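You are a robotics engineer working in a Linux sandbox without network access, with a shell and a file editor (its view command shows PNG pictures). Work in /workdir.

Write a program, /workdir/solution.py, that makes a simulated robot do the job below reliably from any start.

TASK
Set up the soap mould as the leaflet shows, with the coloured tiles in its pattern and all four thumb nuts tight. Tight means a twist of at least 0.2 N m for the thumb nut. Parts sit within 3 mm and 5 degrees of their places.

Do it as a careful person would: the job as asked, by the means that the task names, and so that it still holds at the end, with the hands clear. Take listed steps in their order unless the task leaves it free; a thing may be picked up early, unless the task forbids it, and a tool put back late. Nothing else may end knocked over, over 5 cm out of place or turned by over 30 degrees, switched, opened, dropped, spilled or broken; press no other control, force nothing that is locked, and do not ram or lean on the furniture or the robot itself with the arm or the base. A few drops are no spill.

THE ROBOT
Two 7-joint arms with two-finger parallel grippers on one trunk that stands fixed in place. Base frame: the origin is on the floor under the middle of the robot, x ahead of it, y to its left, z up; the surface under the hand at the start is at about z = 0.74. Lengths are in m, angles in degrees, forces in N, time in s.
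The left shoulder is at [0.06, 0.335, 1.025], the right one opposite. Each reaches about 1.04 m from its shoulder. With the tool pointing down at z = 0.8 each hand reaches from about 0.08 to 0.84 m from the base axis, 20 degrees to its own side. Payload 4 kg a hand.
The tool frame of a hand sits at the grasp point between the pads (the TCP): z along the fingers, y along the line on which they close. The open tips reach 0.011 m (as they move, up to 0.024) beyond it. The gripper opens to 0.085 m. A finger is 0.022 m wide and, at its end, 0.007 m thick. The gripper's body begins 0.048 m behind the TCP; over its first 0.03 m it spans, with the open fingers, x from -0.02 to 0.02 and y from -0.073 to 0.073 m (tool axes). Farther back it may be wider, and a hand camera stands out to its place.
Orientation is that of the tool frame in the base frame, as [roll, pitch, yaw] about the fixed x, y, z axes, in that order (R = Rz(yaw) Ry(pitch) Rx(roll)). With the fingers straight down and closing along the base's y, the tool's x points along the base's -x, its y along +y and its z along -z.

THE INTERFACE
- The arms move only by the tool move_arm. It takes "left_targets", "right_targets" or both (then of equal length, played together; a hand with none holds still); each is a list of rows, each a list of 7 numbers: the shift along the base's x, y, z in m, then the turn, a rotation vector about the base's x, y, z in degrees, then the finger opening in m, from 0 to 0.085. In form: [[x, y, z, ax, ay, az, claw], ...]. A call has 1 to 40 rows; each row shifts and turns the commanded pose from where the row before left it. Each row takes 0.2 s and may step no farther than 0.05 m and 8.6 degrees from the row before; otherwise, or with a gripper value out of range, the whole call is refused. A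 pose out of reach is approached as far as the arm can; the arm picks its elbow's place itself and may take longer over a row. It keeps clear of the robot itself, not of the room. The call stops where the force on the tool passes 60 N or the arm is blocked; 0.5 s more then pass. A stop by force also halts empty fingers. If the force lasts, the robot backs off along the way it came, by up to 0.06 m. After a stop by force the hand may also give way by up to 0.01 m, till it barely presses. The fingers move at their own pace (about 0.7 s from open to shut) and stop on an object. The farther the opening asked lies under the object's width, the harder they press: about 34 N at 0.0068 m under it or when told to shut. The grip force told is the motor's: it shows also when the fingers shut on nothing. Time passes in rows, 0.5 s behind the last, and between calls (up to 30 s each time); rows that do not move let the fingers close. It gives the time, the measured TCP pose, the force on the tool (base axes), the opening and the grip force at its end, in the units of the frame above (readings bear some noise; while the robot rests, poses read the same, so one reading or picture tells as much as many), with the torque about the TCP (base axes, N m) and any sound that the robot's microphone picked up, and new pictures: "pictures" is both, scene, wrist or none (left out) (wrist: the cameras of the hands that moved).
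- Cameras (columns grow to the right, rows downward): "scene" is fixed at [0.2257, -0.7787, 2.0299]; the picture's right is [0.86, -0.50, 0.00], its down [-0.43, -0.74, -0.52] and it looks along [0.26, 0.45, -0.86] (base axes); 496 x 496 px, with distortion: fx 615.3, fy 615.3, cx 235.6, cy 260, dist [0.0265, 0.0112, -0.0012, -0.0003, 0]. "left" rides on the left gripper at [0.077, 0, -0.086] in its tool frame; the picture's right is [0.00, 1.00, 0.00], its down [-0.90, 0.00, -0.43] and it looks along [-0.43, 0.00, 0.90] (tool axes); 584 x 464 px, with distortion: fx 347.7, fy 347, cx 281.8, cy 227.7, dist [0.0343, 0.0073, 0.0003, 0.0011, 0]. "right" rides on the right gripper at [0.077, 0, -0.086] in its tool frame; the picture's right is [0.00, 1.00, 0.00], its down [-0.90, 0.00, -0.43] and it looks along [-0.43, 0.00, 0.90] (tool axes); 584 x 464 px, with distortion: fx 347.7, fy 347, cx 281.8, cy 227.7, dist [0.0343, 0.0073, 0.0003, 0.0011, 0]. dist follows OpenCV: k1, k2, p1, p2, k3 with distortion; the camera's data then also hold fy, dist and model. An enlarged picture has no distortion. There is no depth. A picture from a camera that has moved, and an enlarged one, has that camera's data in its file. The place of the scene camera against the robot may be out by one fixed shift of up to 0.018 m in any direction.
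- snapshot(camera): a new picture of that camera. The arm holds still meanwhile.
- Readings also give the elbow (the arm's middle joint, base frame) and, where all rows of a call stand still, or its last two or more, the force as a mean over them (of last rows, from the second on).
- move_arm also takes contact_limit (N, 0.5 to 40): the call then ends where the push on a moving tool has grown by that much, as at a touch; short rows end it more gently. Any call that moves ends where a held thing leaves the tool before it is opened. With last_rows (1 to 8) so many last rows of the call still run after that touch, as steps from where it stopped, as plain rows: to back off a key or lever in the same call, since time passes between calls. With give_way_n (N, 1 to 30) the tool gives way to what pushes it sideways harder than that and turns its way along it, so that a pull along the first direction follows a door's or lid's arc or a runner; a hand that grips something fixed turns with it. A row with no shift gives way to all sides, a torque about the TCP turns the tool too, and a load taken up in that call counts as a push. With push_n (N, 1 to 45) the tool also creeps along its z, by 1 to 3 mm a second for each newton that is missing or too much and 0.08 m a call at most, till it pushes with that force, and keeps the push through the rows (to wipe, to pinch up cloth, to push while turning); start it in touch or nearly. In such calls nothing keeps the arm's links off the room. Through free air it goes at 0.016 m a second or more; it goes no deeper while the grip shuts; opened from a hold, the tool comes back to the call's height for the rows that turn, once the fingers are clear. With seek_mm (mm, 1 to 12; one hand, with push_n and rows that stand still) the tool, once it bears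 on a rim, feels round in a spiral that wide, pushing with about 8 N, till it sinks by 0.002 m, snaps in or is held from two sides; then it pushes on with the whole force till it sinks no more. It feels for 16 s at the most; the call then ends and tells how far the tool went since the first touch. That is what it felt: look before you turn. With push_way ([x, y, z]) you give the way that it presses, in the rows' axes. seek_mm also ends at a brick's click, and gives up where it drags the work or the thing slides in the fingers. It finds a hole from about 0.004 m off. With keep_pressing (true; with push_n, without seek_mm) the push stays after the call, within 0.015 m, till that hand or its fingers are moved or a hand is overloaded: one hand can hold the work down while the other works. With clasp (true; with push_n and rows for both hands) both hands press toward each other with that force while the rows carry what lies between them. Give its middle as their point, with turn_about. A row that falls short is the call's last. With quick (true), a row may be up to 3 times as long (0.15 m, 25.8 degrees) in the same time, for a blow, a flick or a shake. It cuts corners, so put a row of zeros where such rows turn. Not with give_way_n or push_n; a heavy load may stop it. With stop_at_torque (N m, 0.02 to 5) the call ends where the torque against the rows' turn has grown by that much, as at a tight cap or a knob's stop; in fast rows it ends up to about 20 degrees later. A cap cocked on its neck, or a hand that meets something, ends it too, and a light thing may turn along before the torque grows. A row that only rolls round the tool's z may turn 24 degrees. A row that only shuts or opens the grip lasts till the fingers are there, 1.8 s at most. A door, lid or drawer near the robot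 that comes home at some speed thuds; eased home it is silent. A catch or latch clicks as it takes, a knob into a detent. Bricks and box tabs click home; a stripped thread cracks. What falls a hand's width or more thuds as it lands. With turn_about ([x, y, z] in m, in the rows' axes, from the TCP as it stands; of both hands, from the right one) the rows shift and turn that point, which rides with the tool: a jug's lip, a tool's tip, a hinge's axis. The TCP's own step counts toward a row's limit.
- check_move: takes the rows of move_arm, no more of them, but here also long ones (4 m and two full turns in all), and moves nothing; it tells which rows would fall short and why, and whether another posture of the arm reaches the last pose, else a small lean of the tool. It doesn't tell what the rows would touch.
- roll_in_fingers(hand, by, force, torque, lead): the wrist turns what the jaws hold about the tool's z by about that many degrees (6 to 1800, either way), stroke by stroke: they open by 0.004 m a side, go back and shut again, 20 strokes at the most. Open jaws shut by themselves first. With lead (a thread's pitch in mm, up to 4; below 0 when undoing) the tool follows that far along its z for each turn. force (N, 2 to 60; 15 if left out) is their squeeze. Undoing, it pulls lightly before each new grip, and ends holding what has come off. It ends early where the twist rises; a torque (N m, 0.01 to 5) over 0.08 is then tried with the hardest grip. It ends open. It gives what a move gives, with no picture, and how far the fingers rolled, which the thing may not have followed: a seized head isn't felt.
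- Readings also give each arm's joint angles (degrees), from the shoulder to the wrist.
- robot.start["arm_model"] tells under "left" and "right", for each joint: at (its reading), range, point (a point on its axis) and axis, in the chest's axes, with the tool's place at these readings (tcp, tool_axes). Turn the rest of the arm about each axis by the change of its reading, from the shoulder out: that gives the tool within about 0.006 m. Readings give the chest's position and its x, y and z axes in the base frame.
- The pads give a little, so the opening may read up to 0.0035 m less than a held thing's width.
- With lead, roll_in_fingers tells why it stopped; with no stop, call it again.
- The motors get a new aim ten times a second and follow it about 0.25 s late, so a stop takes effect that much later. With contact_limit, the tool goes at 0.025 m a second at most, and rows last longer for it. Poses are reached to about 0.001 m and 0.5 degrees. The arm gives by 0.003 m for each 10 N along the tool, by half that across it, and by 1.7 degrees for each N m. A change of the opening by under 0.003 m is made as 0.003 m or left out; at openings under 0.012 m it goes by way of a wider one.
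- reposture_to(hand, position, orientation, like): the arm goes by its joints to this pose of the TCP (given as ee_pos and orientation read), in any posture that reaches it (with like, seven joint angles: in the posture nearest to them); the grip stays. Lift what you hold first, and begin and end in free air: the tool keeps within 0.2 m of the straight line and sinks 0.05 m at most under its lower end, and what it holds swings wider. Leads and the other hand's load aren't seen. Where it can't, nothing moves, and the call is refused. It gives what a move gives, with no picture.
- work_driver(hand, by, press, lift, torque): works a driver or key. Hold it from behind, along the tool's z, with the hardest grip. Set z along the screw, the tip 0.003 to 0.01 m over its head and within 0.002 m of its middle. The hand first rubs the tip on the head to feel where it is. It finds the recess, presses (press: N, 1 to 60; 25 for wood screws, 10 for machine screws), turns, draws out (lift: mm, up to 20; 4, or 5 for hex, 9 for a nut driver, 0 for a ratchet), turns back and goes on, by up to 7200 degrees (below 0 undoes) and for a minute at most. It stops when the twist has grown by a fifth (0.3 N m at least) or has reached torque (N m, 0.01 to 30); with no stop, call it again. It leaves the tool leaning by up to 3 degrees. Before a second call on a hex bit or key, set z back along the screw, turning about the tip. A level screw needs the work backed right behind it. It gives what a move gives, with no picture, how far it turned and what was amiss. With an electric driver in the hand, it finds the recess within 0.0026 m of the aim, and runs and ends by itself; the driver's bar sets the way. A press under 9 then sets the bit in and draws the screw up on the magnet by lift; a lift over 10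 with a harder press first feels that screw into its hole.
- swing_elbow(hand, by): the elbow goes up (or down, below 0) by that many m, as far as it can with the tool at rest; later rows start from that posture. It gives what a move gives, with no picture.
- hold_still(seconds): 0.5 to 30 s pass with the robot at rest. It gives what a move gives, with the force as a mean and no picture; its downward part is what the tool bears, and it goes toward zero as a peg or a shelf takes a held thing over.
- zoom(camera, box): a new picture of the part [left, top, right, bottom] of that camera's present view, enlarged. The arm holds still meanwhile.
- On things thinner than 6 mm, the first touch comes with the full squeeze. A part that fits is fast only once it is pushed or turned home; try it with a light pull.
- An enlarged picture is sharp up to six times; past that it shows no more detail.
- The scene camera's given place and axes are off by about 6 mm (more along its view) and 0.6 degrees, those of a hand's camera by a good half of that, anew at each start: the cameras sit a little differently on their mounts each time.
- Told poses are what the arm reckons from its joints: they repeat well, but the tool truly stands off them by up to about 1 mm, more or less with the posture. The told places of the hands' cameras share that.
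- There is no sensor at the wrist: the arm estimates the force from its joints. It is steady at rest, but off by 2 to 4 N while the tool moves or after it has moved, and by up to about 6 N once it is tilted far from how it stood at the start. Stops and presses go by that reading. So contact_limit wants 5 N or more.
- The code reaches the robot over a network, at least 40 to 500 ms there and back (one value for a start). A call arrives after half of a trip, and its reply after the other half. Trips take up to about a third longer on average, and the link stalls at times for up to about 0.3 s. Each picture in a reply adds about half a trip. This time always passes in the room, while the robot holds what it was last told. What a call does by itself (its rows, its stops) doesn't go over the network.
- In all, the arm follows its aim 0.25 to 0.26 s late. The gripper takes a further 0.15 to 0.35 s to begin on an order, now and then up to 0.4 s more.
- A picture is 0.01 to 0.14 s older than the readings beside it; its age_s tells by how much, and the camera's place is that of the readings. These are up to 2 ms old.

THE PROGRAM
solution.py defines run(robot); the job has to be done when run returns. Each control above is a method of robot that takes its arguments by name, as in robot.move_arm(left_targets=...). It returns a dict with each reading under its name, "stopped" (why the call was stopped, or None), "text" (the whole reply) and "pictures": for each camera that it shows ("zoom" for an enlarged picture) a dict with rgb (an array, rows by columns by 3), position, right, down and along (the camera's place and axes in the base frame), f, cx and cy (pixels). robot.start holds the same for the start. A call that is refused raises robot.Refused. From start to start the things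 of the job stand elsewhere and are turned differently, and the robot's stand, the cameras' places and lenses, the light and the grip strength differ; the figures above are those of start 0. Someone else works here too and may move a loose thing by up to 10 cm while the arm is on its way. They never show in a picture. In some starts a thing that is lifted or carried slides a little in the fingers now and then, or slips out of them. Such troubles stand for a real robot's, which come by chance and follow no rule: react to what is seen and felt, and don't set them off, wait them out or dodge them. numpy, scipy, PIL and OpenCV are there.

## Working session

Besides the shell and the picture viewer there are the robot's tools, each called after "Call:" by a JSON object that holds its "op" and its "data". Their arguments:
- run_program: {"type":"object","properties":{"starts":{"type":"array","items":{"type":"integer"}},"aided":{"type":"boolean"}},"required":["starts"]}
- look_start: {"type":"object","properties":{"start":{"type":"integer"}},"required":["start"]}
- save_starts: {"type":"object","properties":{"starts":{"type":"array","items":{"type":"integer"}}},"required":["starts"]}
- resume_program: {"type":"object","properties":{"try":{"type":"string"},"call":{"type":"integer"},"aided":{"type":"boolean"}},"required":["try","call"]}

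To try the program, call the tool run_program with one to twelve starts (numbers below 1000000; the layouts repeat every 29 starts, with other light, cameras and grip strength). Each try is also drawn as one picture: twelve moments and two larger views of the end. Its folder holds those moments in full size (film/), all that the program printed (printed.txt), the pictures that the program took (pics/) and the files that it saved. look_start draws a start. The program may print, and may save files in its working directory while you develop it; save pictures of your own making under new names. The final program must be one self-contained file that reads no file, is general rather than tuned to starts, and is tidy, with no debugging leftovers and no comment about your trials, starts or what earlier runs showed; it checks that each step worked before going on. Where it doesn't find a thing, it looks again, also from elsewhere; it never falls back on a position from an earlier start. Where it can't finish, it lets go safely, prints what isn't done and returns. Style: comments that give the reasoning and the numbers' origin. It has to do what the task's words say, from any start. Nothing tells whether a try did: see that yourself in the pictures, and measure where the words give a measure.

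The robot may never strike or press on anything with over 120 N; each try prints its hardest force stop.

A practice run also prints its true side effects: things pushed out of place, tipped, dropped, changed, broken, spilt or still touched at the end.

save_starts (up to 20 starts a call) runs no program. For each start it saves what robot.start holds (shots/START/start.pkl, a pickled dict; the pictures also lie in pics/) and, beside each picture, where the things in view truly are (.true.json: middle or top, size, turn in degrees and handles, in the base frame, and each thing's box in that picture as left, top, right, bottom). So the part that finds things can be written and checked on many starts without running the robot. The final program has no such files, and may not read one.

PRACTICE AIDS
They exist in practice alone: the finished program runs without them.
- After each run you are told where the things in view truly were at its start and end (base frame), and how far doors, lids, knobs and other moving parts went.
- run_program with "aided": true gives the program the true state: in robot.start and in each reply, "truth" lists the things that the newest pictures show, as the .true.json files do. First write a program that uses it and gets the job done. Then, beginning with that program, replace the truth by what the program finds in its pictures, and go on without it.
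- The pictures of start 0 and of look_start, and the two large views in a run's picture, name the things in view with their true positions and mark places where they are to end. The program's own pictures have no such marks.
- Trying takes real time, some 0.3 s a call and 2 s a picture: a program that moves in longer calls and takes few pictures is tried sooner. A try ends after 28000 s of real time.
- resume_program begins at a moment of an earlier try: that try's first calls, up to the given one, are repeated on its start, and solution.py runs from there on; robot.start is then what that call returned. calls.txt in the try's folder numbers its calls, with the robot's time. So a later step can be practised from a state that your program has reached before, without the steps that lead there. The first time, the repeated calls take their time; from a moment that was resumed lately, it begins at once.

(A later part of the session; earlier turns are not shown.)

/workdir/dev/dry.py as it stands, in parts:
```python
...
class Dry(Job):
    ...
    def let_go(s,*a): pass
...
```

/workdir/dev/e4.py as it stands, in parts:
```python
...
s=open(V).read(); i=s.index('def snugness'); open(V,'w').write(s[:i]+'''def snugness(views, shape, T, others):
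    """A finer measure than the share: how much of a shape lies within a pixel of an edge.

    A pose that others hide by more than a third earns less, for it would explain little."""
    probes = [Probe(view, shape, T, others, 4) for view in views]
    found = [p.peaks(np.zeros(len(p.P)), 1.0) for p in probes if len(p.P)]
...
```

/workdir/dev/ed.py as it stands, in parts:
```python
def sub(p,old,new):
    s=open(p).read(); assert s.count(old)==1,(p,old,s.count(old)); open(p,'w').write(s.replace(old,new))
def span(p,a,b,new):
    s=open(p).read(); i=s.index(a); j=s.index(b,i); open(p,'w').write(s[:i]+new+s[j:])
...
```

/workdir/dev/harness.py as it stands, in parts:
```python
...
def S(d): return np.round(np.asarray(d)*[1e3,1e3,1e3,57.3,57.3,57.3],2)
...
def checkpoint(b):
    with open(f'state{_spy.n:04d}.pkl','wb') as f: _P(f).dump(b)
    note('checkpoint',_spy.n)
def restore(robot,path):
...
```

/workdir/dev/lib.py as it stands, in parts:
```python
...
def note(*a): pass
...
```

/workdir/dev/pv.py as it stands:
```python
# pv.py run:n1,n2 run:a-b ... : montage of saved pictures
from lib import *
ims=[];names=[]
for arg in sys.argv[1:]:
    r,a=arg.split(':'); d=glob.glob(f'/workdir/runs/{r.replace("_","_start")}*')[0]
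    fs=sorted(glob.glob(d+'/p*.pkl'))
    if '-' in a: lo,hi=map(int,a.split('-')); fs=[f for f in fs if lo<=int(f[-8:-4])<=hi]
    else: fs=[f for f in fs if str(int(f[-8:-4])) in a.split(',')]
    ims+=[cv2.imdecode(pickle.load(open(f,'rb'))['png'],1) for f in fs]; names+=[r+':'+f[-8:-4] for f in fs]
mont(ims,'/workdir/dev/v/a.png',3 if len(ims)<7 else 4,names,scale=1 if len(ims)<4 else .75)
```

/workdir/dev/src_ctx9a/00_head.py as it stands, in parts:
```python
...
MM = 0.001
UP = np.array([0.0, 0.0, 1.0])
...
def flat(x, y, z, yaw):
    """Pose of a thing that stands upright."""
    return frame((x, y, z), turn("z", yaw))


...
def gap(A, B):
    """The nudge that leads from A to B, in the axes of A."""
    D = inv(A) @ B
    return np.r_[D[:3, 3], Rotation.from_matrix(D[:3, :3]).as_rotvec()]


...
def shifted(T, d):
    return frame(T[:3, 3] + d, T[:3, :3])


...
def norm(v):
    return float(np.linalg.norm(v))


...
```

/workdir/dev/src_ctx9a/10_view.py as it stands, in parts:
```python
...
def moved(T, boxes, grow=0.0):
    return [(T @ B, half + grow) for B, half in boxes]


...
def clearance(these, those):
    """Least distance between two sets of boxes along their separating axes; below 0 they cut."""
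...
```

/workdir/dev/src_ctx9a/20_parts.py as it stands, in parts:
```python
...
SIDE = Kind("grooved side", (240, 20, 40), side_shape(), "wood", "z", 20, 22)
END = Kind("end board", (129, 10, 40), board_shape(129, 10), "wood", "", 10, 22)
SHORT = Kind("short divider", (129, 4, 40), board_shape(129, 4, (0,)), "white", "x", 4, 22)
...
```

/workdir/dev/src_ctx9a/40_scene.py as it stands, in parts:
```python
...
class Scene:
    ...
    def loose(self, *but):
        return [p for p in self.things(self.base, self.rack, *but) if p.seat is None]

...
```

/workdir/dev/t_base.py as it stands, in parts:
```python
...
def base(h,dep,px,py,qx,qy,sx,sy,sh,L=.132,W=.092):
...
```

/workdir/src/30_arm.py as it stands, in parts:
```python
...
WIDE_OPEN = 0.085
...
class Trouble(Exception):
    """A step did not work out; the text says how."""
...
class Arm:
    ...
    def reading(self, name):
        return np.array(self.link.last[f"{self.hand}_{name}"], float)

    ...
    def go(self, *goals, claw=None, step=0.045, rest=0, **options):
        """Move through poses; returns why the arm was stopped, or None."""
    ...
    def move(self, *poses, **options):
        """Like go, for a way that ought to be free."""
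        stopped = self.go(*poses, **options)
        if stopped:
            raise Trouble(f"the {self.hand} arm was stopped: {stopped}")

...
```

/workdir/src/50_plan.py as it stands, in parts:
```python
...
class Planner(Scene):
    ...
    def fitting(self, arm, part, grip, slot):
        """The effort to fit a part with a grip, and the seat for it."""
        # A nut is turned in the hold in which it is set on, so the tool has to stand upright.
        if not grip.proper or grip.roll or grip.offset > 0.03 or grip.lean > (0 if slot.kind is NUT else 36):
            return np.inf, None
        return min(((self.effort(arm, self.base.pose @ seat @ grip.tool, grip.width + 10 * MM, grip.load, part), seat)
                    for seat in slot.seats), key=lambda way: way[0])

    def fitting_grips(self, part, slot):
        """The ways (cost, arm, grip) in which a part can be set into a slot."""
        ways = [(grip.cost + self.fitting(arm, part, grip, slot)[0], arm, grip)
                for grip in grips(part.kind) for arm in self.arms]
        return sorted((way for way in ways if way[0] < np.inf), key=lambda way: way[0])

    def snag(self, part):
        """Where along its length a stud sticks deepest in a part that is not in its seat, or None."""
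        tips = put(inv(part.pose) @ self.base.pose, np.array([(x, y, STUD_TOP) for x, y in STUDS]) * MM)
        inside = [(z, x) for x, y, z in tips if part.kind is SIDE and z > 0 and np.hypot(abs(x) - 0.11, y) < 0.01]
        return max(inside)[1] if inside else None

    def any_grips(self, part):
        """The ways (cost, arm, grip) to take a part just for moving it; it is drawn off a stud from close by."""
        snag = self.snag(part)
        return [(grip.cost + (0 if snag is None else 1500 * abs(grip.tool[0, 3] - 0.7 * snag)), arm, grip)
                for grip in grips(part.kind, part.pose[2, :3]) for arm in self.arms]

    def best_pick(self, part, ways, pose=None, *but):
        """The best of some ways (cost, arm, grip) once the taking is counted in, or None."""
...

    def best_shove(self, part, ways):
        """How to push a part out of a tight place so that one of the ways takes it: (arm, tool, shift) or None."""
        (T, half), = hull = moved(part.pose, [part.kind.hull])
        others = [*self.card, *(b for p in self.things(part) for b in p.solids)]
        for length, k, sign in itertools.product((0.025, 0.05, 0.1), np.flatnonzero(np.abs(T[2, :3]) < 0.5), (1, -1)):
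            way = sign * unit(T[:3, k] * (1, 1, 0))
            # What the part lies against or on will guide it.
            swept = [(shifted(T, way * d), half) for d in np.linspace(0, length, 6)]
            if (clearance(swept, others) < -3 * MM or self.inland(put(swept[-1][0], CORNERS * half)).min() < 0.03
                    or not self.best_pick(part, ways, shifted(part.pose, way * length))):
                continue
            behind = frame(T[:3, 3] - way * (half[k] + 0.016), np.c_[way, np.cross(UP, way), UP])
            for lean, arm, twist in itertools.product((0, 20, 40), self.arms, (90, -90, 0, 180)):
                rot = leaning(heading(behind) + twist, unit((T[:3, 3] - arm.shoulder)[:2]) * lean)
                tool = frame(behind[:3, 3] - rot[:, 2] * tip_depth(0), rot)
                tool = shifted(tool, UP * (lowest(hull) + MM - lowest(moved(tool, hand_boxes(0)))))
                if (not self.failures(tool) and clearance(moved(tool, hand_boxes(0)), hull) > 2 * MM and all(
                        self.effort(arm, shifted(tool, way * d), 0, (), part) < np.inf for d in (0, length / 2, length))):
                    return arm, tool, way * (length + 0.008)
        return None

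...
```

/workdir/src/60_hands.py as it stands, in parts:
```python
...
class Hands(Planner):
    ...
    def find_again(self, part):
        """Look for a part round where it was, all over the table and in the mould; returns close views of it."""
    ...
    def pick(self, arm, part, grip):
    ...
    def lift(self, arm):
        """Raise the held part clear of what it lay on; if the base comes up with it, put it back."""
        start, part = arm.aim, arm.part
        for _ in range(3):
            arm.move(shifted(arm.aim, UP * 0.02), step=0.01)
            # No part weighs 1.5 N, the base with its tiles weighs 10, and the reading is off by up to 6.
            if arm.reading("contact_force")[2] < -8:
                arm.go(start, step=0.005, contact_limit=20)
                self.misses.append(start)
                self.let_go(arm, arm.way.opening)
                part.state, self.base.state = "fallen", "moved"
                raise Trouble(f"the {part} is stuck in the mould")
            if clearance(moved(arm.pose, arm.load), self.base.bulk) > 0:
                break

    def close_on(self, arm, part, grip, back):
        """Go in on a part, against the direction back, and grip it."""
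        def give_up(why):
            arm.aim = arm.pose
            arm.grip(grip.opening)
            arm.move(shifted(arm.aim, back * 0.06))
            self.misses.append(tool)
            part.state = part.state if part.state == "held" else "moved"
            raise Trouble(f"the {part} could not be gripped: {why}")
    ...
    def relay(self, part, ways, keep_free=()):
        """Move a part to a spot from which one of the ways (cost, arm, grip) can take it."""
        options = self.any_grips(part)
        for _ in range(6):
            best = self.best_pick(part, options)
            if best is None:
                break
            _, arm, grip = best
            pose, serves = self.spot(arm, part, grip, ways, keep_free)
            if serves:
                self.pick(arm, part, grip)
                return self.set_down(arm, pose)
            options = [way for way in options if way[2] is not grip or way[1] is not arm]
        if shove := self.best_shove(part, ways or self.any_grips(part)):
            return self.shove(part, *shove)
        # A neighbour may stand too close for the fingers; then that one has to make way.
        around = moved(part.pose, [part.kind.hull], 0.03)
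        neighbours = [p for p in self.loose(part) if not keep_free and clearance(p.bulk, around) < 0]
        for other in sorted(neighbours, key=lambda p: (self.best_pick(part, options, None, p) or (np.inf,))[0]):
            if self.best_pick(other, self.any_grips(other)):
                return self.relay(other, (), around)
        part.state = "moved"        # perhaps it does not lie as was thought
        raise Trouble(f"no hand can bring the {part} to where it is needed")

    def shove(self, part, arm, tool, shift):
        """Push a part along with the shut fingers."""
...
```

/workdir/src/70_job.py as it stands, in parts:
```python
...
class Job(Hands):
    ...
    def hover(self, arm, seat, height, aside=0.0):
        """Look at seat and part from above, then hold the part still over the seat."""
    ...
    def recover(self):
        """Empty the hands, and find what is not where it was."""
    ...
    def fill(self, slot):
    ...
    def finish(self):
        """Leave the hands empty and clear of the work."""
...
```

```bash
cd /workdir/dev && python - <<'E'
from ed import *
span(H,'''        start, part = arm.aim, arm.part
        for _ in range(3):''','''    def close_on(''','''        start, part = arm.aim, arm.part
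        for _ in range(4):
            free = clearance(moved(arm.pose, arm.load), self.base.bulk) > MM
            arm.move(shifted(arm.aim, UP * 0.02), step=0.01)
            if free:
                return
            # No part weighs 1.5 N, the base with its tiles weighs 10, and the reading is off by up to 6.
            if arm.reading("contact_force")[2] < -8:
                arm.go(start, step=0.005, contact_limit=20)
                self.misses.append(start)
                self.let_go(arm, arm.way.opening)
                part.state, self.base.state = "fallen", "moved"
                raise Trouble(f"the {part} is stuck in the mould")

''')
span(H,'''        if shove := self.best_shove''','''        part.state = "moved"        # perhaps''','''        # A neighbour may stand too close for the fingers; then that one has to make way.
        around = moved(part.pose, [part.kind.hull], 0.03)
        neighbours = [p for p in self.loose(part) if not keep_free and clearance(p.bulk, around) < 0]
        costs = {p: (self.best_pick(part, options, None, p) or (np.inf,))[0] for p in (None, *neighbours)}
        if min(costs.values()) == np.inf and (shove := self.best_shove(part)):
            return self.shove(part, *shove)
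        for other in sorted(neighbours, key=costs.get):
            if self.best_pick(other, self.any_grips(other)):
                return self.relay(other, (), around)
''')
sub(P,'''    def best_shove(self, part, ways):
        """How to push a part out of a tight place so that one of the ways takes it: (arm, tool, shift) or None."""
        (T, half), = hull = moved(part.pose, [part.kind.hull])
''','''    def best_shove(self, part):
        """How to push a part to where the fingers have room for it: (arm, tool, shift) or None."""
        hull, ways = moved(part.pose, [part.kind.hull]), self.any_grips(part)
        T, half = hull[0]
''')
E
ls main*.py; cat main5.py | head -30; sed -n 1,60p dry.py; grep -n "checkpoint" ../runs/026_start112/calls.log ../runs/026_start80/calls.log | tail -32 | awk '{print $1,$4}' | tr '\n' ' '; head -3 ../runs/026_start80/calls.txt; grep -n "def things" -A3 ../src/40_scene.py
```

```text
main1.py
main2.py
main3.py
main4.py
main5.py
main6.py

def run(robot):
    job=Job(robot); job.survey()
    side=job.slots[9]; nut=[s for s in job.slots if s.kind is NUT and s.seats[0][1,3]<0][0]
    job.fill(side); job.advance(nut)
    checkpoint(job)
    job.fill(nut); checkpoint(job)
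    part=nut.part; _,arm,grip=job.fitting_grips(part,nut)[0]
    T=job.base.pose@job.fitting(arm,part,grip,nut)[1]@grip.tool
    job.travel(arm,raised(T),0.04); job.sight_base([arm.look()]); T=job.base.pose@job.fitting(arm,part,grip,nut)[1]@grip.tool
    yaw=lambda: float(arm.reading('orientation')[2])
    def sweep(n,claw,tq,**k):
        y=yaw(); st=arm.play([[0,0,0,0,0,-3,claw]]*n,stop_at_torque=tq,**k)
        return (tq,(st or '')[-90:-50],round(wrap(y-yaw()),1),round(float(arm.reading('ft_torque')[2]),2),float(arm.reading('contact_force')[2]))
    def zoom(): arm.link.call('zoom',camera=arm.hand,box=[222,240,342,360])
    def back(P,c): arm.aim=arm.pose; arm.go(P,claw=c,rest=1)
    back(T,.04); zoom()
    for tq in (.15,.2,.25,.3,.35,.4):
        r=[]
        for k in range(2): arm.grip(0); r.append(sweep(10,0,tq)); arm.grip(.04); back(T,.04)
        note('grip',r); zoom()
    top=shifted(T,UP*(0.0125+tip_depth(.014)-tip_depth(.026)+.003))
    back(top,.04); arm.grip(.014)
    for F in (25,42):
      for tq in (.15,.2,.25,.3,.35,.4,.5):
        r=[]
        for k in range(2):
            arm.go(rest=1,push_n=F); z=arm.pose[2,3]
            r.append(sweep(10,.014,tq,push_n=F)); back(shifted(arm.pose,UP*.004),.014); back(top,.014)
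        note('press',F,(top[2,3]-z)*1e3,r)
import lib
from ov import *
import time
class Rb:
    start=pickle.load(open('/workdir/shots/0/start.pkl','rb'))
def fake_pose(a): return a.aim
class Dry(Job):
    def travel(s,arm,goal,claw=None,alone=True):
        if alone and not np.allclose(s.other(arm).aim,s.other(arm).home): s.travel(s.other(arm),s.other(arm).home,alone=False)
        r=s.route(arm,goal); P=arm.path(r); bad=sum(not arm.reaches(T,.3) for T in P); hard=sum(not arm.reaches(T,0) for T in P)
        c=clearance(arm.swept(r),s.card)
        if bad or c<.006: s.log.append(f'<{bad}/{hard}/{len(P)},{c*1e3:.0f}>')
        s.rows+=len(P); arm.aim=goal
    def pick(s,arm,part,grip):
        s.travel(arm,s.raised(part.pose@grip.take)); arm.aim=part.pose@grip.take
        s.log.append(f'{part.kind.name[:2]}{arm.hand[0].upper()}{grip.lean or ""}{"t"*bool(grip.opening-grip.width<.01)}{"o"*bool(grip.offset>.03)}{"" if grip.proper else "*"}{"r"*bool(grip.roll)}{"s"*bool(grip.cost-grip.lean-400*grip.offset-4*grip.roll>49.9 and (grip.up[2]<.5 or grip.cost-grip.lean-400*grip.offset>79))}'); arm.part,arm.way,arm.held=part,grip,inv(grip.tool); part.state='held'
    def set_down(s,arm,pose):
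        s.log[-1]+=f'>({pose[0,3]:.2f},{pose[1,3]:.2f})'; s.travel(arm,s.raised(pose@inv(arm.held),arm.load)); arm.part.pose=pose; arm.part.state='known'; arm.part=None
    def hand_over(s,giver):
        t=s.other(giver); pose,grip=s.meeting(giver.part.kind,giver,giver.way); s.log[-1]+='~'
        s.travel(giver,pose@inv(giver.held)); s.travel(t,pose@grip.tool,alone=False)
        t.part,t.way,t.held=giver.part,grip,inv(grip.tool); giver.part=None; return t
    def insert(s,arm,seat,w=0): s.travel(arm,s.raised(s.base.pose@seat@inv(arm.held),arm.load)); arm.part=None
    set_on_stud=insert
    def let_go(s,*a): pass
    def confirm(s,*a): return True
    def sits(s,*a): return True
    def look_from(s,arm,T): s.travel(arm,T); return arm.look()
    def tighten(s,slot): slot.done=True
    def inspect(s,p):
        v=s.circle(p.middle,.26); p.state='known'
        if len(v)<3: s.log.append('NOVIEW')
    def find_again(s,p): raise Trouble('missing')
    def slide_base(s):
        pull=s.best_slide()
        if pull is None: raise Trouble('noslide')
        shift,tools,swept,in_way=pull
        if in_way: return s.relay(in_way[0],(),swept)
        s.log.append(f'SLIDE{shift[0]*100:.0f},{shift[1]*100:.0f}'); s.set_base(shifted(s.base.pose,shift))
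class V: pass
def _look(a): v=V(); v.eye=(a.aim@LENS)[:3,3]; return v
Arm.look=_look
Arm.wound_now=property(lambda a:a.wound(a.aim))
def make(n):
    j=Dry(Rb); sc=scene(n); j.__dict__.update(sc.__dict__); j.log=[]; j.rows=0
    for a in j.arms: a.aim=a.home
    j.slots=slots([dict(y='yellow',b='blue',g='green',p='pink')[c] for c in 'ybgppgby']); return j
def play(j):
    for slot in j.slots:
        try:
            for _ in range(8):
                j.advance(slot)
                if slot.done: break
            else: j.log.append('LOOP')
        except Trouble as t: j.log.append(f'!!{t}')
if __name__=='__main__':
    for n in map(int,sys.argv[1:]):
        j=make(n); t=time.time(); play(j); print(n,f'{time.time()-t:.0f}s',j.rows,*j.log,flush=True)
../runs/026_start112/calls.log:79: 17 ../runs/026_start112/calls.log:111: 35 ../runs/026_start112/calls.log:142: 52 ../runs/026_start112/calls.log:176: 71 ../runs/026_start112/calls.log:208: 89 ../runs/026_start112/calls.log:239: 106 ../runs/026_start112/calls.log:270: 123 ../runs/026_start112/calls.log:296: 137 ../runs/026_start112/calls.log:324: 152 ../runs/026_start80/calls.log:81: 18 ../runs/026_start80/calls.log:109: 33 ../runs/026_start80/calls.log:139: 49 ../runs/026_start80/calls.log:165: 63 ../runs/026_start80/calls.log:195: 79 ../runs/026_start80/calls.log:236: 103 ../runs/026_start80/calls.log:279: 128 ../runs/026_start80/calls.log:319: 151 ../runs/026_start80/calls.log:400: 194 ../runs/026_start80/calls.log:436: 216 ../runs/026_start80/calls.log:487: 241 ../runs/026_start80/calls.log:541: 272 1 4.2 s move_arm
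2 6.7 s swing_elbow
3 10.6 s move_arm
47:    def things(self, *but):
48-        """All that lies in a known place."""
49-        parts = [p for p in self.parts if p.state in ("seen", "known")]
50-        return [p for p in (self.base, self.rack, *parts) if p is not None and p not in but]
```

```bash
cd /workdir/dev && sed -n '152p;329p' ../runs/026_start112/calls.txt; sed -n '329p' ../runs/026_start80/calls.txt; cat > main7.py <<'E'


class Dropper(Job):
    pass


def carry_on(job, kinds):
    for slot in job.slots:
        if not slot.done and slot.kind in kinds:
            checkpoint(job)
            job.fill(slot)


def fresh(job):
    for arm in job.arms:
        arm.aim, arm.claw, arm.part = arm.pose, min(arm.opening, WIDE_OPEN), None


def side_drops(job, trials):
    rng = np.random.default_rng(5)
    slot = [s for s in job.slots if s.kind is SIDE][0]
    for trial, (x, y, yaw) in enumerate(trials):
        part = min((p for p in job.parts if p.kind is SIDE and p.seat is None), key=lambda p: norm(p.middle - job.base.middle))
        try:
            for _ in range(5):
                job.recover()
                ways = job.fitting_grips(part, slot)
                best = job.best_pick(part, ways) if part.upright and job.snag(part) is None else None
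                if best is None:
                    if part.upright:
                        job.relay(part, ())
                    else:
                        job.fill(slot)
                        slot.part, slot.done, part.seat = None, False, None
                    continue
                _, arm, grip = best
                job.pick(arm, part, grip)
                seat = job.fitting(arm, part, arm.way, slot)[1]
                job.hover(arm, seat @ flat(x * MM, y * MM, 0, yaw), 0.09)
                arm.part = None
                arm.grip(0.034)
                part.pose, part.state = arm.pose @ arm.held, "fallen"
                note("===== DROP", trial, x, y, yaw)
                part.pose, views = part.pose, job.find_again(part)
                note("===== LIES", S(gap(job.base.pose @ seat, part.pose)), job.snag(part))
                break
        except Trouble as trouble:
            note("TROUBLE", trouble)


def run(robot):
    if robot.start["time_s"] > 500:
        job = restore(robot, "/workdir/runs/026_start80/state0272.pkl")
        fresh(job)
        end = [p for p in job.parts if p.kind is END and p.seat is None][0]
        end.pose, end.state = flat(0.651, 0.13, 0.745, 0), "fallen"
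        short = min((p for p in job.parts if p.kind is SHORT), key=lambda p: norm(p.middle - end.middle))
        short.pose, short.state = flat(0.48, 0.12, 0.74, 90), "moved"
        job.slots = [s for s in job.slots]
        carry_on(job, (END,))
    else:
        job = restore(robot, "/workdir/runs/026_start112/state0152.pkl")
        fresh(job)
        side_drops(job, [(0, 1.2, 0.7), (0, -1.5, 0.8), (0, 2.5, -1.2), (1, 3, 1.6), (0, -4, -2), (0, 6, 3), (0, -8, 4), (1.5, 0, 0)])
        carry_on(job, (SIDE,))
    job.finish()
E
./mk dev/main7.py; grep -n "time_s\|^329 \|^152 " ../runs/026_start80/calls.log ../runs/026_start112/calls.log | cut -c1-120
```

```text
152 280.4 s snapshot
329 763.9 s snapshot
../runs/026_start80/calls.log:321:152 t=343.0 move_arm {'right_targets': 13} -> [0.6317, -0.4184, 0.8586] [-180.0, 0.0, 
../runs/026_start80/calls.log:645:329 t=763.5 snapshot {'camera': 'left'} -> [0.6126, 0.1578, 0.8964] [165.9, 4.7, 89.3]
../runs/026_start112/calls.log:321:152 t=280.2 snapshot {'camera': 'right'} -> [0.6184, 0.0037, 0.8591] [-179.9, -0.1, 0
```

Call:
{"op": "resume_program", "data": {"try": "026_start80", "call": 329}}

```text
start 80: the program ran to its end; ended at 1009 s after 98 calls; force stops 0; side effects: none; picture: runs/027_start80/film.png
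truly, at the start (base frame, m): soap mould base middle [0.632, -0.045, 0.772], turned -85.0 degrees; mould tile middle [0.631, -0.417, 0.749], turned 169.0 degrees; mould tile middle [0.586, -0.322, 0.749], turned 62.0 degrees; mould tile middle [0.751, -0.449, 0.749], turned -146.0 degrees; mould tile middle [0.727, -0.558, 0.749], turned 56.0 degrees; mould tile middle [0.494, -0.332, 0.749], turned 67.0 degrees; mould tile middle [0.751, -0.239, 0.749], turned -135.0 degrees; mould tile middle [0.474, -0.057, 0.749], turned -23.0 degrees; mould tile middle [0.476, -0.407, 0.749], turned -174.0 degrees; grooved side middle [0.439, 0.118, 0.76], turned 92.0 degrees; grooved side middle [0.48, 0.25, 0.76], turned 90.0 degrees; end board middle [0.669, 0.441, 0.764], turned -171.0 degrees; end board middle [0.754, 0.261, 0.76], turned 4.0 degrees; short divider middle [0.649, 0.27, 0.768], turned -11.0 degrees; short divider middle [0.641, 0.228, 0.768], turned -11.0 degrees; short divider middle [0.632, 0.187, 0.768], turned -11.0 degrees
truly, at the end (base frame, m): soap mould base middle [0.632, -0.045, 0.772], turned -85.0 degrees; grooved side middle [0.702, -0.039, 0.775], turned -85.0 degrees; grooved side middle [0.562, -0.051, 0.775], turned 95.0 degrees; end board middle [0.623, 0.05, 0.775], turned -85.0 degrees; short divider middle [0.649, 0.27, 0.768], turned -11.0 degrees; short divider middle [0.641, 0.228, 0.768], turned -11.0 degrees; short divider middle [0.48, 0.12, 0.76], turned 90.0 degrees; long divider middle [0.555, 0.288, 0.768], turned -101.0 degrees; thumb nut middle [0.664, -0.288, 0.747], turned -28.0 degrees; thumb nut middle [0.803, -0.343, 0.747], turned -178.0 degrees; slotted holder middle [0.623, 0.275, 0.75], turned -101.0 degrees
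```

Call:
{"op": "resume_program", "data": {"try": "026_start112", "call": 152}}

```text
start 112: the program ran to its end; ended at 969 s after 319 calls; force stops 0; side effects: none; picture: runs/028_start112/film.png
truly, at the start (base frame, m): soap mould base middle [0.649, 0.073, 0.772], turned -90.0 degrees; mould tile middle [0.494, 0.02, 0.749], turned -112.0 degrees; mould tile middle [0.686, -0.14, 0.749], turned -146.0 degrees; mould tile middle [0.505, -0.421, 0.749], turned -157.0 degrees; mould tile middle [0.425, 0.125, 0.749], turned 47.0 degrees; mould tile middle [0.503, -0.075, 0.749], turned -65.0 degrees; mould tile middle [0.764, -0.315, 0.749], turned 67.0 degrees; mould tile middle [0.444, -0.231, 0.749], turned 154.0 degrees; mould tile middle [0.662, -0.218, 0.749], turned -76.0 degrees; grooved side middle [0.486, 0.403, 0.76], turned -61.0 degrees; grooved side middle [0.389, 0.334, 0.76], turned 88.0 degrees; end board middle [0.503, 0.138, 0.76], turned -11.0 degrees; end board middle [0.666, 0.503, 0.76], turned -82.0 degrees; short divider middle [0.705, 0.378, 0.768], turned 10.0 degrees; short divider middle [0.712, 0.337, 0.768], turned 10.0 degrees; short divider middle [0.719, 0.295, 0.768], turned 10.0 degrees
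truly, at the end (base frame, m): soap mould base middle [0.65, 0.073, 0.772], turned -90.0 degrees; mould tile middle [0.68, 0.142, 0.761], turned -90.0 degrees; mould tile middle [0.619, 0.05, 0.761], turned -90.0 degrees; mould tile middle [0.68, 0.05, 0.761], turned -89.0 degrees; mould tile middle [0.681, 0.004, 0.761], turned 90.0 degrees; mould tile middle [0.618, 0.142, 0.761], turned -90.0 degrees; mould tile middle [0.619, 0.096, 0.761], turned 90.0 degrees; mould tile middle [0.68, 0.097, 0.761], turned -90.0 degrees; mould tile middle [0.619, 0.004, 0.761], turned -90.0 degrees; grooved side middle [0.579, 0.073, 0.775], turned 90.0 degrees; grooved side middle [0.72, 0.073, 0.775], turned 90.0 degrees; end board middle [0.503, 0.138, 0.76], turned -11.0 degrees; end board middle [0.666, 0.503, 0.76], turned -82.0 degrees; short divider middle [0.705, 0.378, 0.768], turned 10.0 degrees; short divider middle [0.712, 0.337, 0.768], turned 10.0 degrees; short divider middle [0.719, 0.295, 0.768], turned 10.0 degrees
grooved side at (0, -70) mm on the base: the grooved side stands the other way round
```

```bash
cd /workdir/dev && grep -n "=====\|TROUBLE\|levelled\|seated\|# grip\|located\|stands" ../runs/027_start80/calls.log | cut -c1-140; echo; grep "=====\|TROUBLE\|levelled\|seated\|stands\|touch" ../runs/028_start112/calls.log | cut -c1-140
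```

```text
25:   #   located short divider 2.6 [0.48, 0.12, 0.74] [0.0, 0.0, 1.0] 11
39:   #   located short divider 2.82 [0.48, 0.12, 0.74] [-0.0, -0.0, 1.0] 3
57:   #   located end board 2.66 [0.66, 0.15, 0.74] [-0.0, 1.0, -0.0] 4
72:   #   located end board 2.65 [0.66, 0.15, 0.74] [-0.0, 1.0, 0.0] 4
74:   # ===== shove end board left [0.06, -0.01, -0.0]
101:   #   located end board 2.66 [0.7, 0.1, 0.74] [-0.0, 1.0, 0.0] 4
115:   #   located end board 2.67 [0.7, 0.1, 0.74] [-0.0, 1.0, 0.0] 3
117:   # ===== pick end board left 12 False 0.04
124:   # grip 0.0399 [0.22, -0.48, 0.01, 0.05, -0.1, -0.26]
134:   # stands [-0.91, 0.0, 0.36, 0.0, -0.11, -0.0] 0.9896
135:   # ===== pick end board left 0 False 0.04
144:   # grip 0.0399 [-0.3, -0.39, -0.22, -0.0, 0.1, 0.29]
158:   # grip 0.0101 [-0.47, 0.06, 0.08, 0.19, 0.17, -0.21]
182:   # seated end board [-0.9, 0.69, -0.62, 0.71, 0.28, 0.02] 1.0 194

   # ===== pick grooved side left 0 True 0.02
   # ===== DROP 0 0 1.2 0.7
   # ===== LIES [0.25, 0.86, 90.02, 0.1, -0.2, 1.0] None
   # ===== pick grooved side left 24 True 0.02
   # TROUBLE the grooved side is no longer where it was
   # seated grooved side [0.03, 0.87, 0.24, 0.46, 0.2, -0.0] 0.5577 737
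   # ===== pick grooved side right 12 True 0.02
   # levelled [-1.9, -1.8, -1.0]
   # touch [1.25, -0.1, -0.4, 0.04, -0.2, -0.2]
   # stands [-1.35, -0.56, 0.0, 0.0, 0.0, 0.1] 0.9813
   # ===== pick grooved side left 0 True 0.02
   # ===== DROP 2 0 2.5 -1.2
   # ===== LIES [-0.26, 2.72, 90.42, -0.4, -0.2, -1.23] None
   # ===== pick grooved side left 24 True 0.02
   # TROUBLE the grooved side is no longer where it was
   # ===== pick grooved side left 0 False 0.04
   # touch [0.18, -0.3, -0.1, 0.2, 0.1, -0.3]
   # stands [-0.32, -0.54, 0.0, 0.0, 0.0, 0.35] 0.9204
   # ===== pick grooved side left 0 True 0.02
   # seated grooved side [-0.15, -0.71, -0.84, -0.89, 0.04, -0.12] 0.9663 445
   # ===== pick grooved side left 0 True 0.02
   # levelled [1.8, -0.4, 1.5]
   # touch [0.42, 0.2, 0.4, -0.1, 0.1, 0.2]
   # stands [-0.34, 0.0, 0.0, 0.0, 0.0, -0.17] 0.9712
   # ===== pick grooved side left 0 True 0.02
   # ===== DROP 4 0 -4 -2
   # ===== LIES [-0.11, -4.66, 89.94, -0.11, -0.4, -1.93] None
   # ===== pick grooved side left 24 True 0.02
   # TROUBLE the grooved side is no longer where it was
   # seated grooved side [-0.3, -0.06, -1.47, 0.62, -0.27, 0.07] 0.5395 823
   # ===== pick grooved side right 24 True 0.02
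   # levelled [-0.4, 0.7, -12.3]
   # touch [0.96, -0.1, -1.09, 0.2, 0.1, -0.0]
   # stands [0.58, 0.42, 0.0, 0.0, 0.0, 0.2] 0.9769
   # ===== pick grooved side left 0 True 0.02
   # ===== DROP 6 0 -8 4
   # ===== LIES [-0.41, -8.36, 90.02, -0.09, -0.2, 4.16] None
   # ===== pick grooved side left 24 True 0.02
   # TROUBLE the grooved side is no longer where it was
   # seated grooved side [-0.17, 0.29, 0.42, 0.33, -0.05, 0.01] 0.5289 813
   # ===== pick grooved side left 36 True 0.02
   # seated grooved side [-0.54, -1.26, -0.29, -1.16, -0.0, 0.03] 0.948 442
   # ===== pick grooved side left 0 True 0.02
   # TROUBLE the grooved side stands the other way round
   # ===== pick grooved side left 0 True 0.02
   # seated grooved side [-0.27, 0.05, -0.6, 0.93, 0.14, 0.2] 0.9829 350
```

```bash
cd /workdir/dev && for k in "levelled \[-0.4" "levelled \[-1.9"; do n=$(awk -v k="$k" '/^[0-9]/{n=$1} $0~k{print n; exit}' ../runs/028_start112/calls.log); ./lg 028_112 $((n-8)) $((n+8)) 150 | grep -v "flips\|elbow\|snapshot"; echo; done; grep "located" ../runs/028_start112/calls.log
```

```text
   # ===== pick grooved side left 0 True 0.02
1 t=285.2 {right: 20} -> [0.4498, -0.6002, 0.9996] [180.0, -0.1, 60.0] F[0.1, -2.5, 1.2] w0.0345 g0.0 
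2 t=290.1 {left: 21} -> [0.3885, 0.3117, 0.8579] [179.7, 0.1, 87.7] F[0.3, -0.2, 0.8] w0.0336 g0.0 
   # sight [0.07, -0.38, 0.0, 0.0, 0.0, 0.12] [1.0, 0.73]
4 t=291.6 {left: 3} -> [0.3879, 0.3108, 0.8173] [-179.7, 0.0, 87.7] F[-0.1, -0.9, 0.8] w0.0336 g0.0 
5 t=293.6 {left: 1, contact_limit: 10} -> [0.3881, 0.3107, 0.7817] [-179.6, 0.0, 87.7] F[-0.2, -0.3, 0.6] w0.0336 g0.0  
6 t=294.8 {left: 1} -> [0.388, 0.3106, 0.7817] [-179.7, 0.0, 87.7] F[-0.1, -0.7, 2.2] w0.0201 g45.0 
   # grip 0.0201 [-0.35, 0.04, 0.5, 0.3, 0.0, 0.1]
7 t=296.0 {left: 3} -> [0.3878, 0.3102, 0.8023] [-179.7, 0.1, 87.7] F[-1.1, -1.2, -3.0] w0.0201 g45.0  
8 t=302.5 {left: 29} -> [0.7163, 0.0962, 0.8767] [-179.9, -0.3, -88.9] F[0.9, -0.5, -1.4] w0.0201 g44.8 

   # ===== pick grooved side left 0 True 0.02
1 t=285.2 {right: 20} -> [0.4498, -0.6002, 0.9996] [180.0, -0.1, 60.0] F[0.1, -2.5, 1.2] w0.0345 g0.0 
2 t=290.1 {left: 21} -> [0.3885, 0.3117, 0.8579] [179.7, 0.1, 87.7] F[0.3, -0.2, 0.8] w0.0336 g0.0 
   # sight [0.07, -0.38, 0.0, 0.0, 0.0, 0.12] [1.0, 0.73]
4 t=291.6 {left: 3} -> [0.3879, 0.3108, 0.8173] [-179.7, 0.0, 87.7] F[-0.1, -0.9, 0.8] w0.0336 g0.0 
5 t=293.6 {left: 1, contact_limit: 10} -> [0.3881, 0.3107, 0.7817] [-179.6, 0.0, 87.7] F[-0.2, -0.3, 0.6] w0.0336 g0.0  
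6 t=294.8 {left: 1} -> [0.388, 0.3106, 0.7817] [-179.7, 0.0, 87.7] F[-0.1, -0.7, 2.2] w0.0201 g45.0 
   # grip 0.0201 [-0.35, 0.04, 0.5, 0.3, 0.0, 0.1]
7 t=296.0 {left: 3} -> [0.3878, 0.3102, 0.8023] [-179.7, 0.1, 87.7] F[-1.1, -1.2, -3.0] w0.0201 g45.0  
8 t=302.5 {left: 29} -> [0.7163, 0.0962, 0.8767] [-179.9, -0.3, -88.9] F[0.9, -0.5, -1.4] w0.0201 g44.8 

   #   located grooved side 2.52 [0.72, 0.07, 0.8] [0.08, -0.09, 0.99] 4
   #   located grooved side 2.42 [0.72, 0.07, 0.8] [0.08, -0.09, 0.99] 4
   #   located grooved side 2.48 [0.72, 0.07, 0.8] [0.08, -0.09, 0.99] 5
   #   located grooved side 2.51 [0.72, 0.07, 0.8] [0.08, -0.09, 0.99] 5
   #   located grooved side 2.49 [0.71, 0.08, 0.78] [0.0, -1.0, 0.02] 4
   #   located grooved side 2.6 [0.67, 0.08, 0.78] [-0.0, -1.0, 0.01] 7
   #   located grooved side 2.54 [0.67, 0.08, 0.78] [-0.0, -1.0, 0.0] 6
   #   located grooved side 2.59 [0.67, 0.08, 0.78] [-0.0, -1.0, 0.01] 7
   #   located grooved side 2.63 [0.72, 0.07, 0.8] [0.08, 0.05, 1.0] 4
   #   located grooved side 2.59 [0.72, 0.07, 0.8] [0.08, 0.06, 1.0] 5
   #   located grooved side 2.63 [0.72, 0.07, 0.8] [0.08, 0.06, 1.0] 4
   #   located grooved side 2.58 [0.72, 0.07, 0.8] [0.08, 0.06, 1.0] 5
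   #   located grooved side 2.55 [0.73, 0.07, 0.78] [0.22, -0.01, 0.98] 4
   #   located grooved side 2.44 [0.73, 0.07, 0.78] [0.22, -0.01, 0.98] 5
   #   located grooved side 2.56 [0.73, 0.07, 0.78] [0.22, -0.0, 0.98] 5
   #   located grooved side 2.52 [0.73, 0.07, 0.78] [0.22, -0.01, 0.98] 5awk: warning: escape sequence `\[' treated as plain `['
awk: cmd. line:1: (FILENAME=../runs/028_start112/calls.log FNR=1) fatal: invalid regexp: unbalanced [: /levelled [-0.4/
awk: warning: escape sequence `\[' treated as plain `['
awk: cmd. line:1: (FILENAME=../runs/028_start112/calls.log FNR=1) fatal: invalid regexp: unbalanced [: /levelled [-1.9/
```

```bash
cd /workdir/dev && for k in "levelled .-0.4" "levelled .-1.9"; do n=$(awk -v k="$k" '/^[0-9]/{n=$1} $0~k{print n; exit}' ../runs/028_start112/calls.log); ./lg 028_112 $((n-3)) $((n+6)) 130 | grep -v "flips\|elbow\|snapshot"; echo; done; n=$(awk '/^[0-9]/{n=$1} /left 36 True/{print n; exit}' ../runs/028_start112/calls.log); ./lg 028_112 $((n)) $((n+12)) 130 | grep -v "flips\|elbow\|snapshot"; python pv.py 028_112:$((n-7))-$((n+3))
```

```text
216 t=756.1 {right: 3} -> [0.7227, -0.0115, 0.8682] [-176.4, -28.6, 86.1] F[-1.0, -3.6, -0.8] w0.0345 g0.0 
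217 t=758.1 {right: 1, contact_limit: 10} -> [0.7225, -0.011, 0.8331] [-176.4, -28.7, 86.1] F[0.0, -1.4, 1.1] w0.0345 g0.1  
218 t=759.4 {right: 1} -> [0.7224, -0.011, 0.8331] [-176.3, -28.6, 86.0] F[-0.7, -1.6, 1.1] w0.0201 g45.1 
   # grip 0.0201 [-0.02, -0.18, -0.05, 0.01, -0.05, 0.03]
219 t=761.2 {right: 6} -> [0.7195, -0.0068, 0.8448] [-179.2, -24.5, 87.3] F[-0.4, 0.7, -12.3] w0.0201 g44.7  
   # levelled [-0.4, 0.7, -12.3]
220 t=762.4 {right: 3} -> [0.7199, -0.0079, 0.8692] [-179.9, -23.8, 87.5] F[0.6, -1.7, -2.1] w0.0201 g45.1  
221 t=763.6 {right: 3} -> [0.7205, -0.0085, 0.8897] [180.0, -23.8, 87.6] F[1.2, -0.7, -4.9] w0.0201 g44.5  
   # set down grooved side [0.48, -0.12, 0.74] 90.0
222 t=766.3 {right: 10} -> [0.4795, -0.2008, 0.8788] [-179.8, -24.1, 90.1] F[0.7, 0.7, -1.0] w0.0201 g44.9 
224 t=768.5 {right: 2} -> [0.4794, -0.2009, 0.8088] [-179.9, -24.2, 90.0] F[-1.1, -2.8, -0.9] w0.0201 g45.0  
225 t=771.4 {right: 11, contact_limit: 8} -> [0.4799, -0.2005, 0.7856] [-179.8, -24.1, 90.0] F[-0.8, 0.0, -1.0] w0.0201 g44.3 stop
   # touch [0.96, -0.1, -1.09, 0.2, 0.1, -0.0]

49 t=399.0 {right: 3} -> [0.7138, -0.0084, 0.8677] [174.4, -16.8, 92.8] F[0.8, -0.6, 0.1] w0.0345 g0.0 
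50 t=401.0 {right: 1, contact_limit: 10} -> [0.7152, -0.0085, 0.8331] [174.4, -16.8, 92.8] F[0.3, -1.3, 0.7] w0.0345 g0.1  
51 t=402.4 {right: 1} -> [0.7142, -0.0085, 0.8327] [174.6, -16.8, 92.8] F[-2.3, -1.3, 1.2] w0.0201 g44.9 
   # grip 0.0201 [-0.24, -0.37, -0.15, -0.0, 0.13, 0.07]
52 t=404.7 {right: 7} -> [0.718, -0.0053, 0.8486] [179.8, -11.9, 91.8] F[-1.9, -1.8, -1.0] w0.0201 g44.5  
   # levelled [-1.9, -1.8, -1.0]
53 t=406.0 {right: 3} -> [0.7177, -0.0061, 0.8686] [179.8, -11.9, 91.8] F[-1.2, -1.8, -3.6] w0.0201 g44.4  
54 t=407.2 {right: 3} -> [0.7181, -0.0059, 0.889] [179.8, -11.9, 91.8] F[-0.2, -1.4, -2.3] w0.0201 g44.7  
   # set down grooved side [0.48, -0.12, 0.74] 90.0
55 t=410.1 {right: 10} -> [0.4798, -0.1989, 0.8791] [-180.0, -12.2, 90.1] F[-1.1, -0.1, -1.1] w0.0201 g44.9 
57 t=412.6 {right: 2} -> [0.48, -0.1994, 0.8082] [-180.0, -12.2, 90.1] F[-0.3, -2.0, -0.5] w0.0201 g45.1  
58 t=415.6 {right: 11, contact_limit: 8} -> [0.4799, -0.1979, 0.7845] [-180.0, -11.8, 90.2] F[-0.5, 0.2, -0.5] w0.0201 g44.4 stopp
   # touch [1.25, -0.1, -0.4, 0.04, -0.2, -0.2]

   #   located grooved side 2.52 [0.73, 0.07, 0.78] [0.22, -0.01, 0.98] 5
   # inspect grooved side [0.09, -0.08, 0.06, -0.24, -0.02, -0.03]
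   # base [0.61, 0.13, 0.62, 0.0, 0.0, -0.06] 0.9604 3786
   # seated grooved side [-0.17, 0.29, 0.42, 0.33, -0.05, 0.01] 0.5289 813
   # ===== pick grooved side left 36 True 0.02
273 t=882.0 {left: 13} -> [0.7283, 0.0698, 0.9014] [-179.9, -23.3, -85.2] F[-1.6, -0.6, 1.6] w0.0339 g0.1 
   # sight [0.36, -0.14, -0.0, -0.0, -0.0, -0.13] [0.97, 0.7]
275 t=883.5 {left: 3} -> [0.7284, 0.0702, 0.8602] [-179.4, -23.5, -85.4] F[-2.1, -0.6, -1.2] w0.0339 g0.1 
276 t=885.5 {left: 1, contact_limit: 10} -> [0.7284, 0.0706, 0.8235] [-179.5, -23.5, -85.4] F[-1.1, -0.8, 0.5] w0.0339 g0.1  
277 t=886.8 {left: 1} -> [0.7284, 0.0706, 0.8238] [-179.5, -23.5, -85.4] F[-1.2, -0.8, 0.8] w0.0201 g45.1 
   # grip 0.0201 [-0.45, 0.24, 0.59, 0.07, 0.06, 0.15]
278 t=888.0 {left: 3} -> [0.7292, 0.0708, 0.8448] [-179.5, -23.4, -85.4] F[-1.7, -1.1, -2.3] w0.0201 g44.3  
279 t=889.3 {left: 3} -> [0.7283, 0.0711, 0.864] [-179.5, -23.4, -85.4] F[-1.6, 0.1, -1.5] w0.0201 g44.6  
280 t=891.1 {left: 6} -> [0.7196, 0.08, 0.8784] [179.9, -36.1, -89.2] F[-2.4, -0.9, -1.3] w0.0201 g44.8 
   # base [0.08, -0.55, -1.46, 0.0, 0.0, -0.18] 0.983 706
282 t=892.5 {left: 2} -> [0.7189, 0.08, 0.8655] [-180.0, -36.1, -89.7] F[-2.2, -1.0, -1.1] w0.0201 g44.8  
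283 t=896.1 {left: 15, contact_limit: 7} -> [0.7195, 0.0803, 0.8441] [-180.0, -36.1, -89.7] F[-1.6, -1.0, -0.2] w0.0201 g44.6  
   # land False -3.6 [-1.6, -1.0, -0.2]
284 t=901.3 {left: 23} -> [0.7189, 0.0804, 0.8423] [-180.0, -36.0, -89.7] F[-0.9, -1.1, -1.3] w0.0201 g44.8  
   # swept -5.41 -0.6101 [-0.9, -1.1, -1.3]
```

View /workdir/dev/v/a.png

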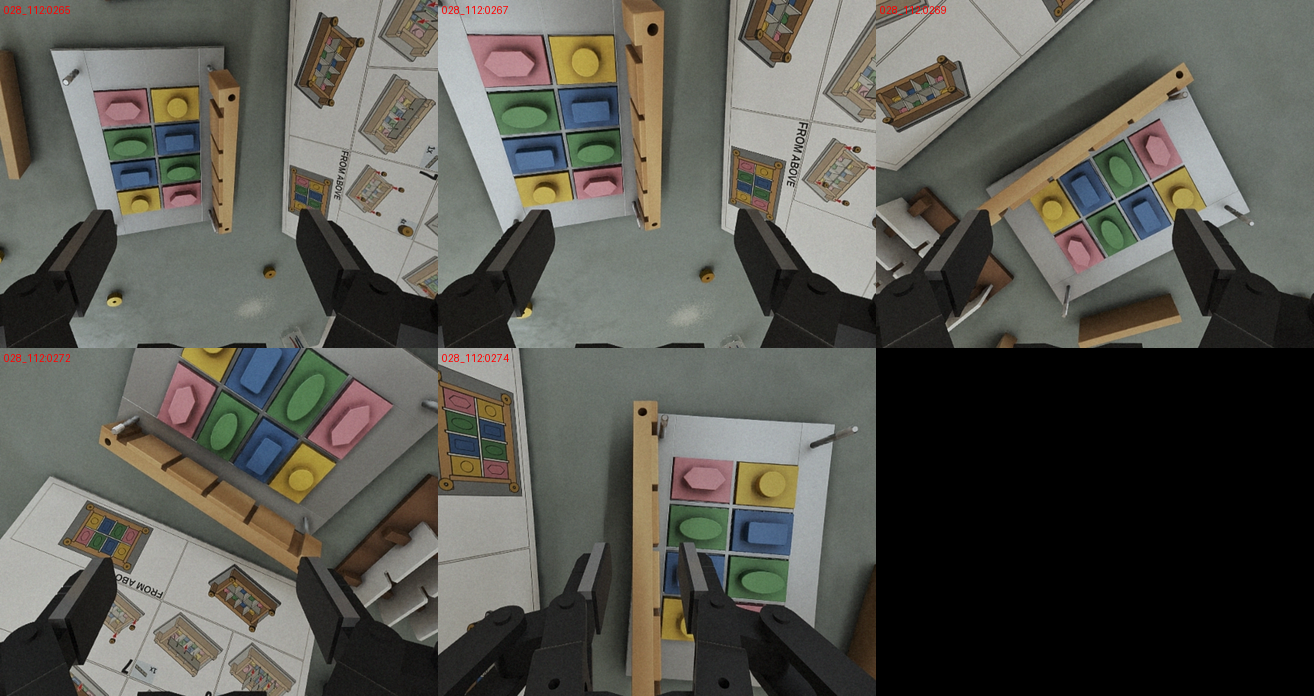

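```bash
cd /workdir && grep -H "slipped out" runs/*/calls.log | grep TROUBLE | sed 's/calls.log:   # TROUBLE the//; s/slipped out.*//; s/runs.//' | tr '\n' ';'; echo; grep -H "DROP thumb" runs/02[56]*/calls.log | sed 's/calls.log:   # ===== DROP thumb nut//; s/runs.//'; for d in runs/019* runs/02[1456]*; do echo -n "$(basename $d | sed 's/start//'):$(grep -c '===== pick' $d/calls.log) "; done
```

```text
021_start55/ pink tile ;021_start73/ end board ;021_start73/ thumb nut ;021_start73/ thumb nut ;024_start67/ yellow tile ;024_start67/ end board ;024_start74/ grooved side ;024_start74/ grooved side ;024_start74/ thumb nut ;025_start56/ end board ;025_start56/ end board ;025_start56/ short divider ;025_start90/ blue tile ;025_start90/ grooved side ;025_start90/ short divider ;025_start90/ short divider ;025_start98/ short divider ;
025_start64/ 0.1157 [0.52, -0.19, 0.8] [-197.32, 121.02, 64.4]
025_start95/ 0.5983 [0.43, -0.14, 0.87] [-82.74, -268.75, 128.4]
026_start102/ 0.9847 [0.7, 0.09, 0.84] [-109.83, -71.96, 102.2]
019_41:0 019_42:0 019_43:0 019_44:0 019_45:0 019_46:0 019_47:0 019_48:0 019_49:0 019_50:0 019_51:0 019_52:0 021_53:33 021_54:22 021_55:24 021_58:27 021_71:26 021_73:25 024_56:10 024_57:27 024_59:25 024_60:23 024_62:22 024_64:23 024_67:24 024_68:23 024_74:27 024_75:22 024_77:0 024_78:22 025_101:33 025_105:12 025_56:29 025_57:25 025_64:26 025_77:22 025_90:22 025_92:27 025_94:15 025_95:24 025_98:19 025_99:15 026_102:26 026_103:13 026_104:7 026_107:21 026_111:11 026_112:12 026_113:13 026_114:11 026_115:11 026_79:13 026_80:14 026_81:10 
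```

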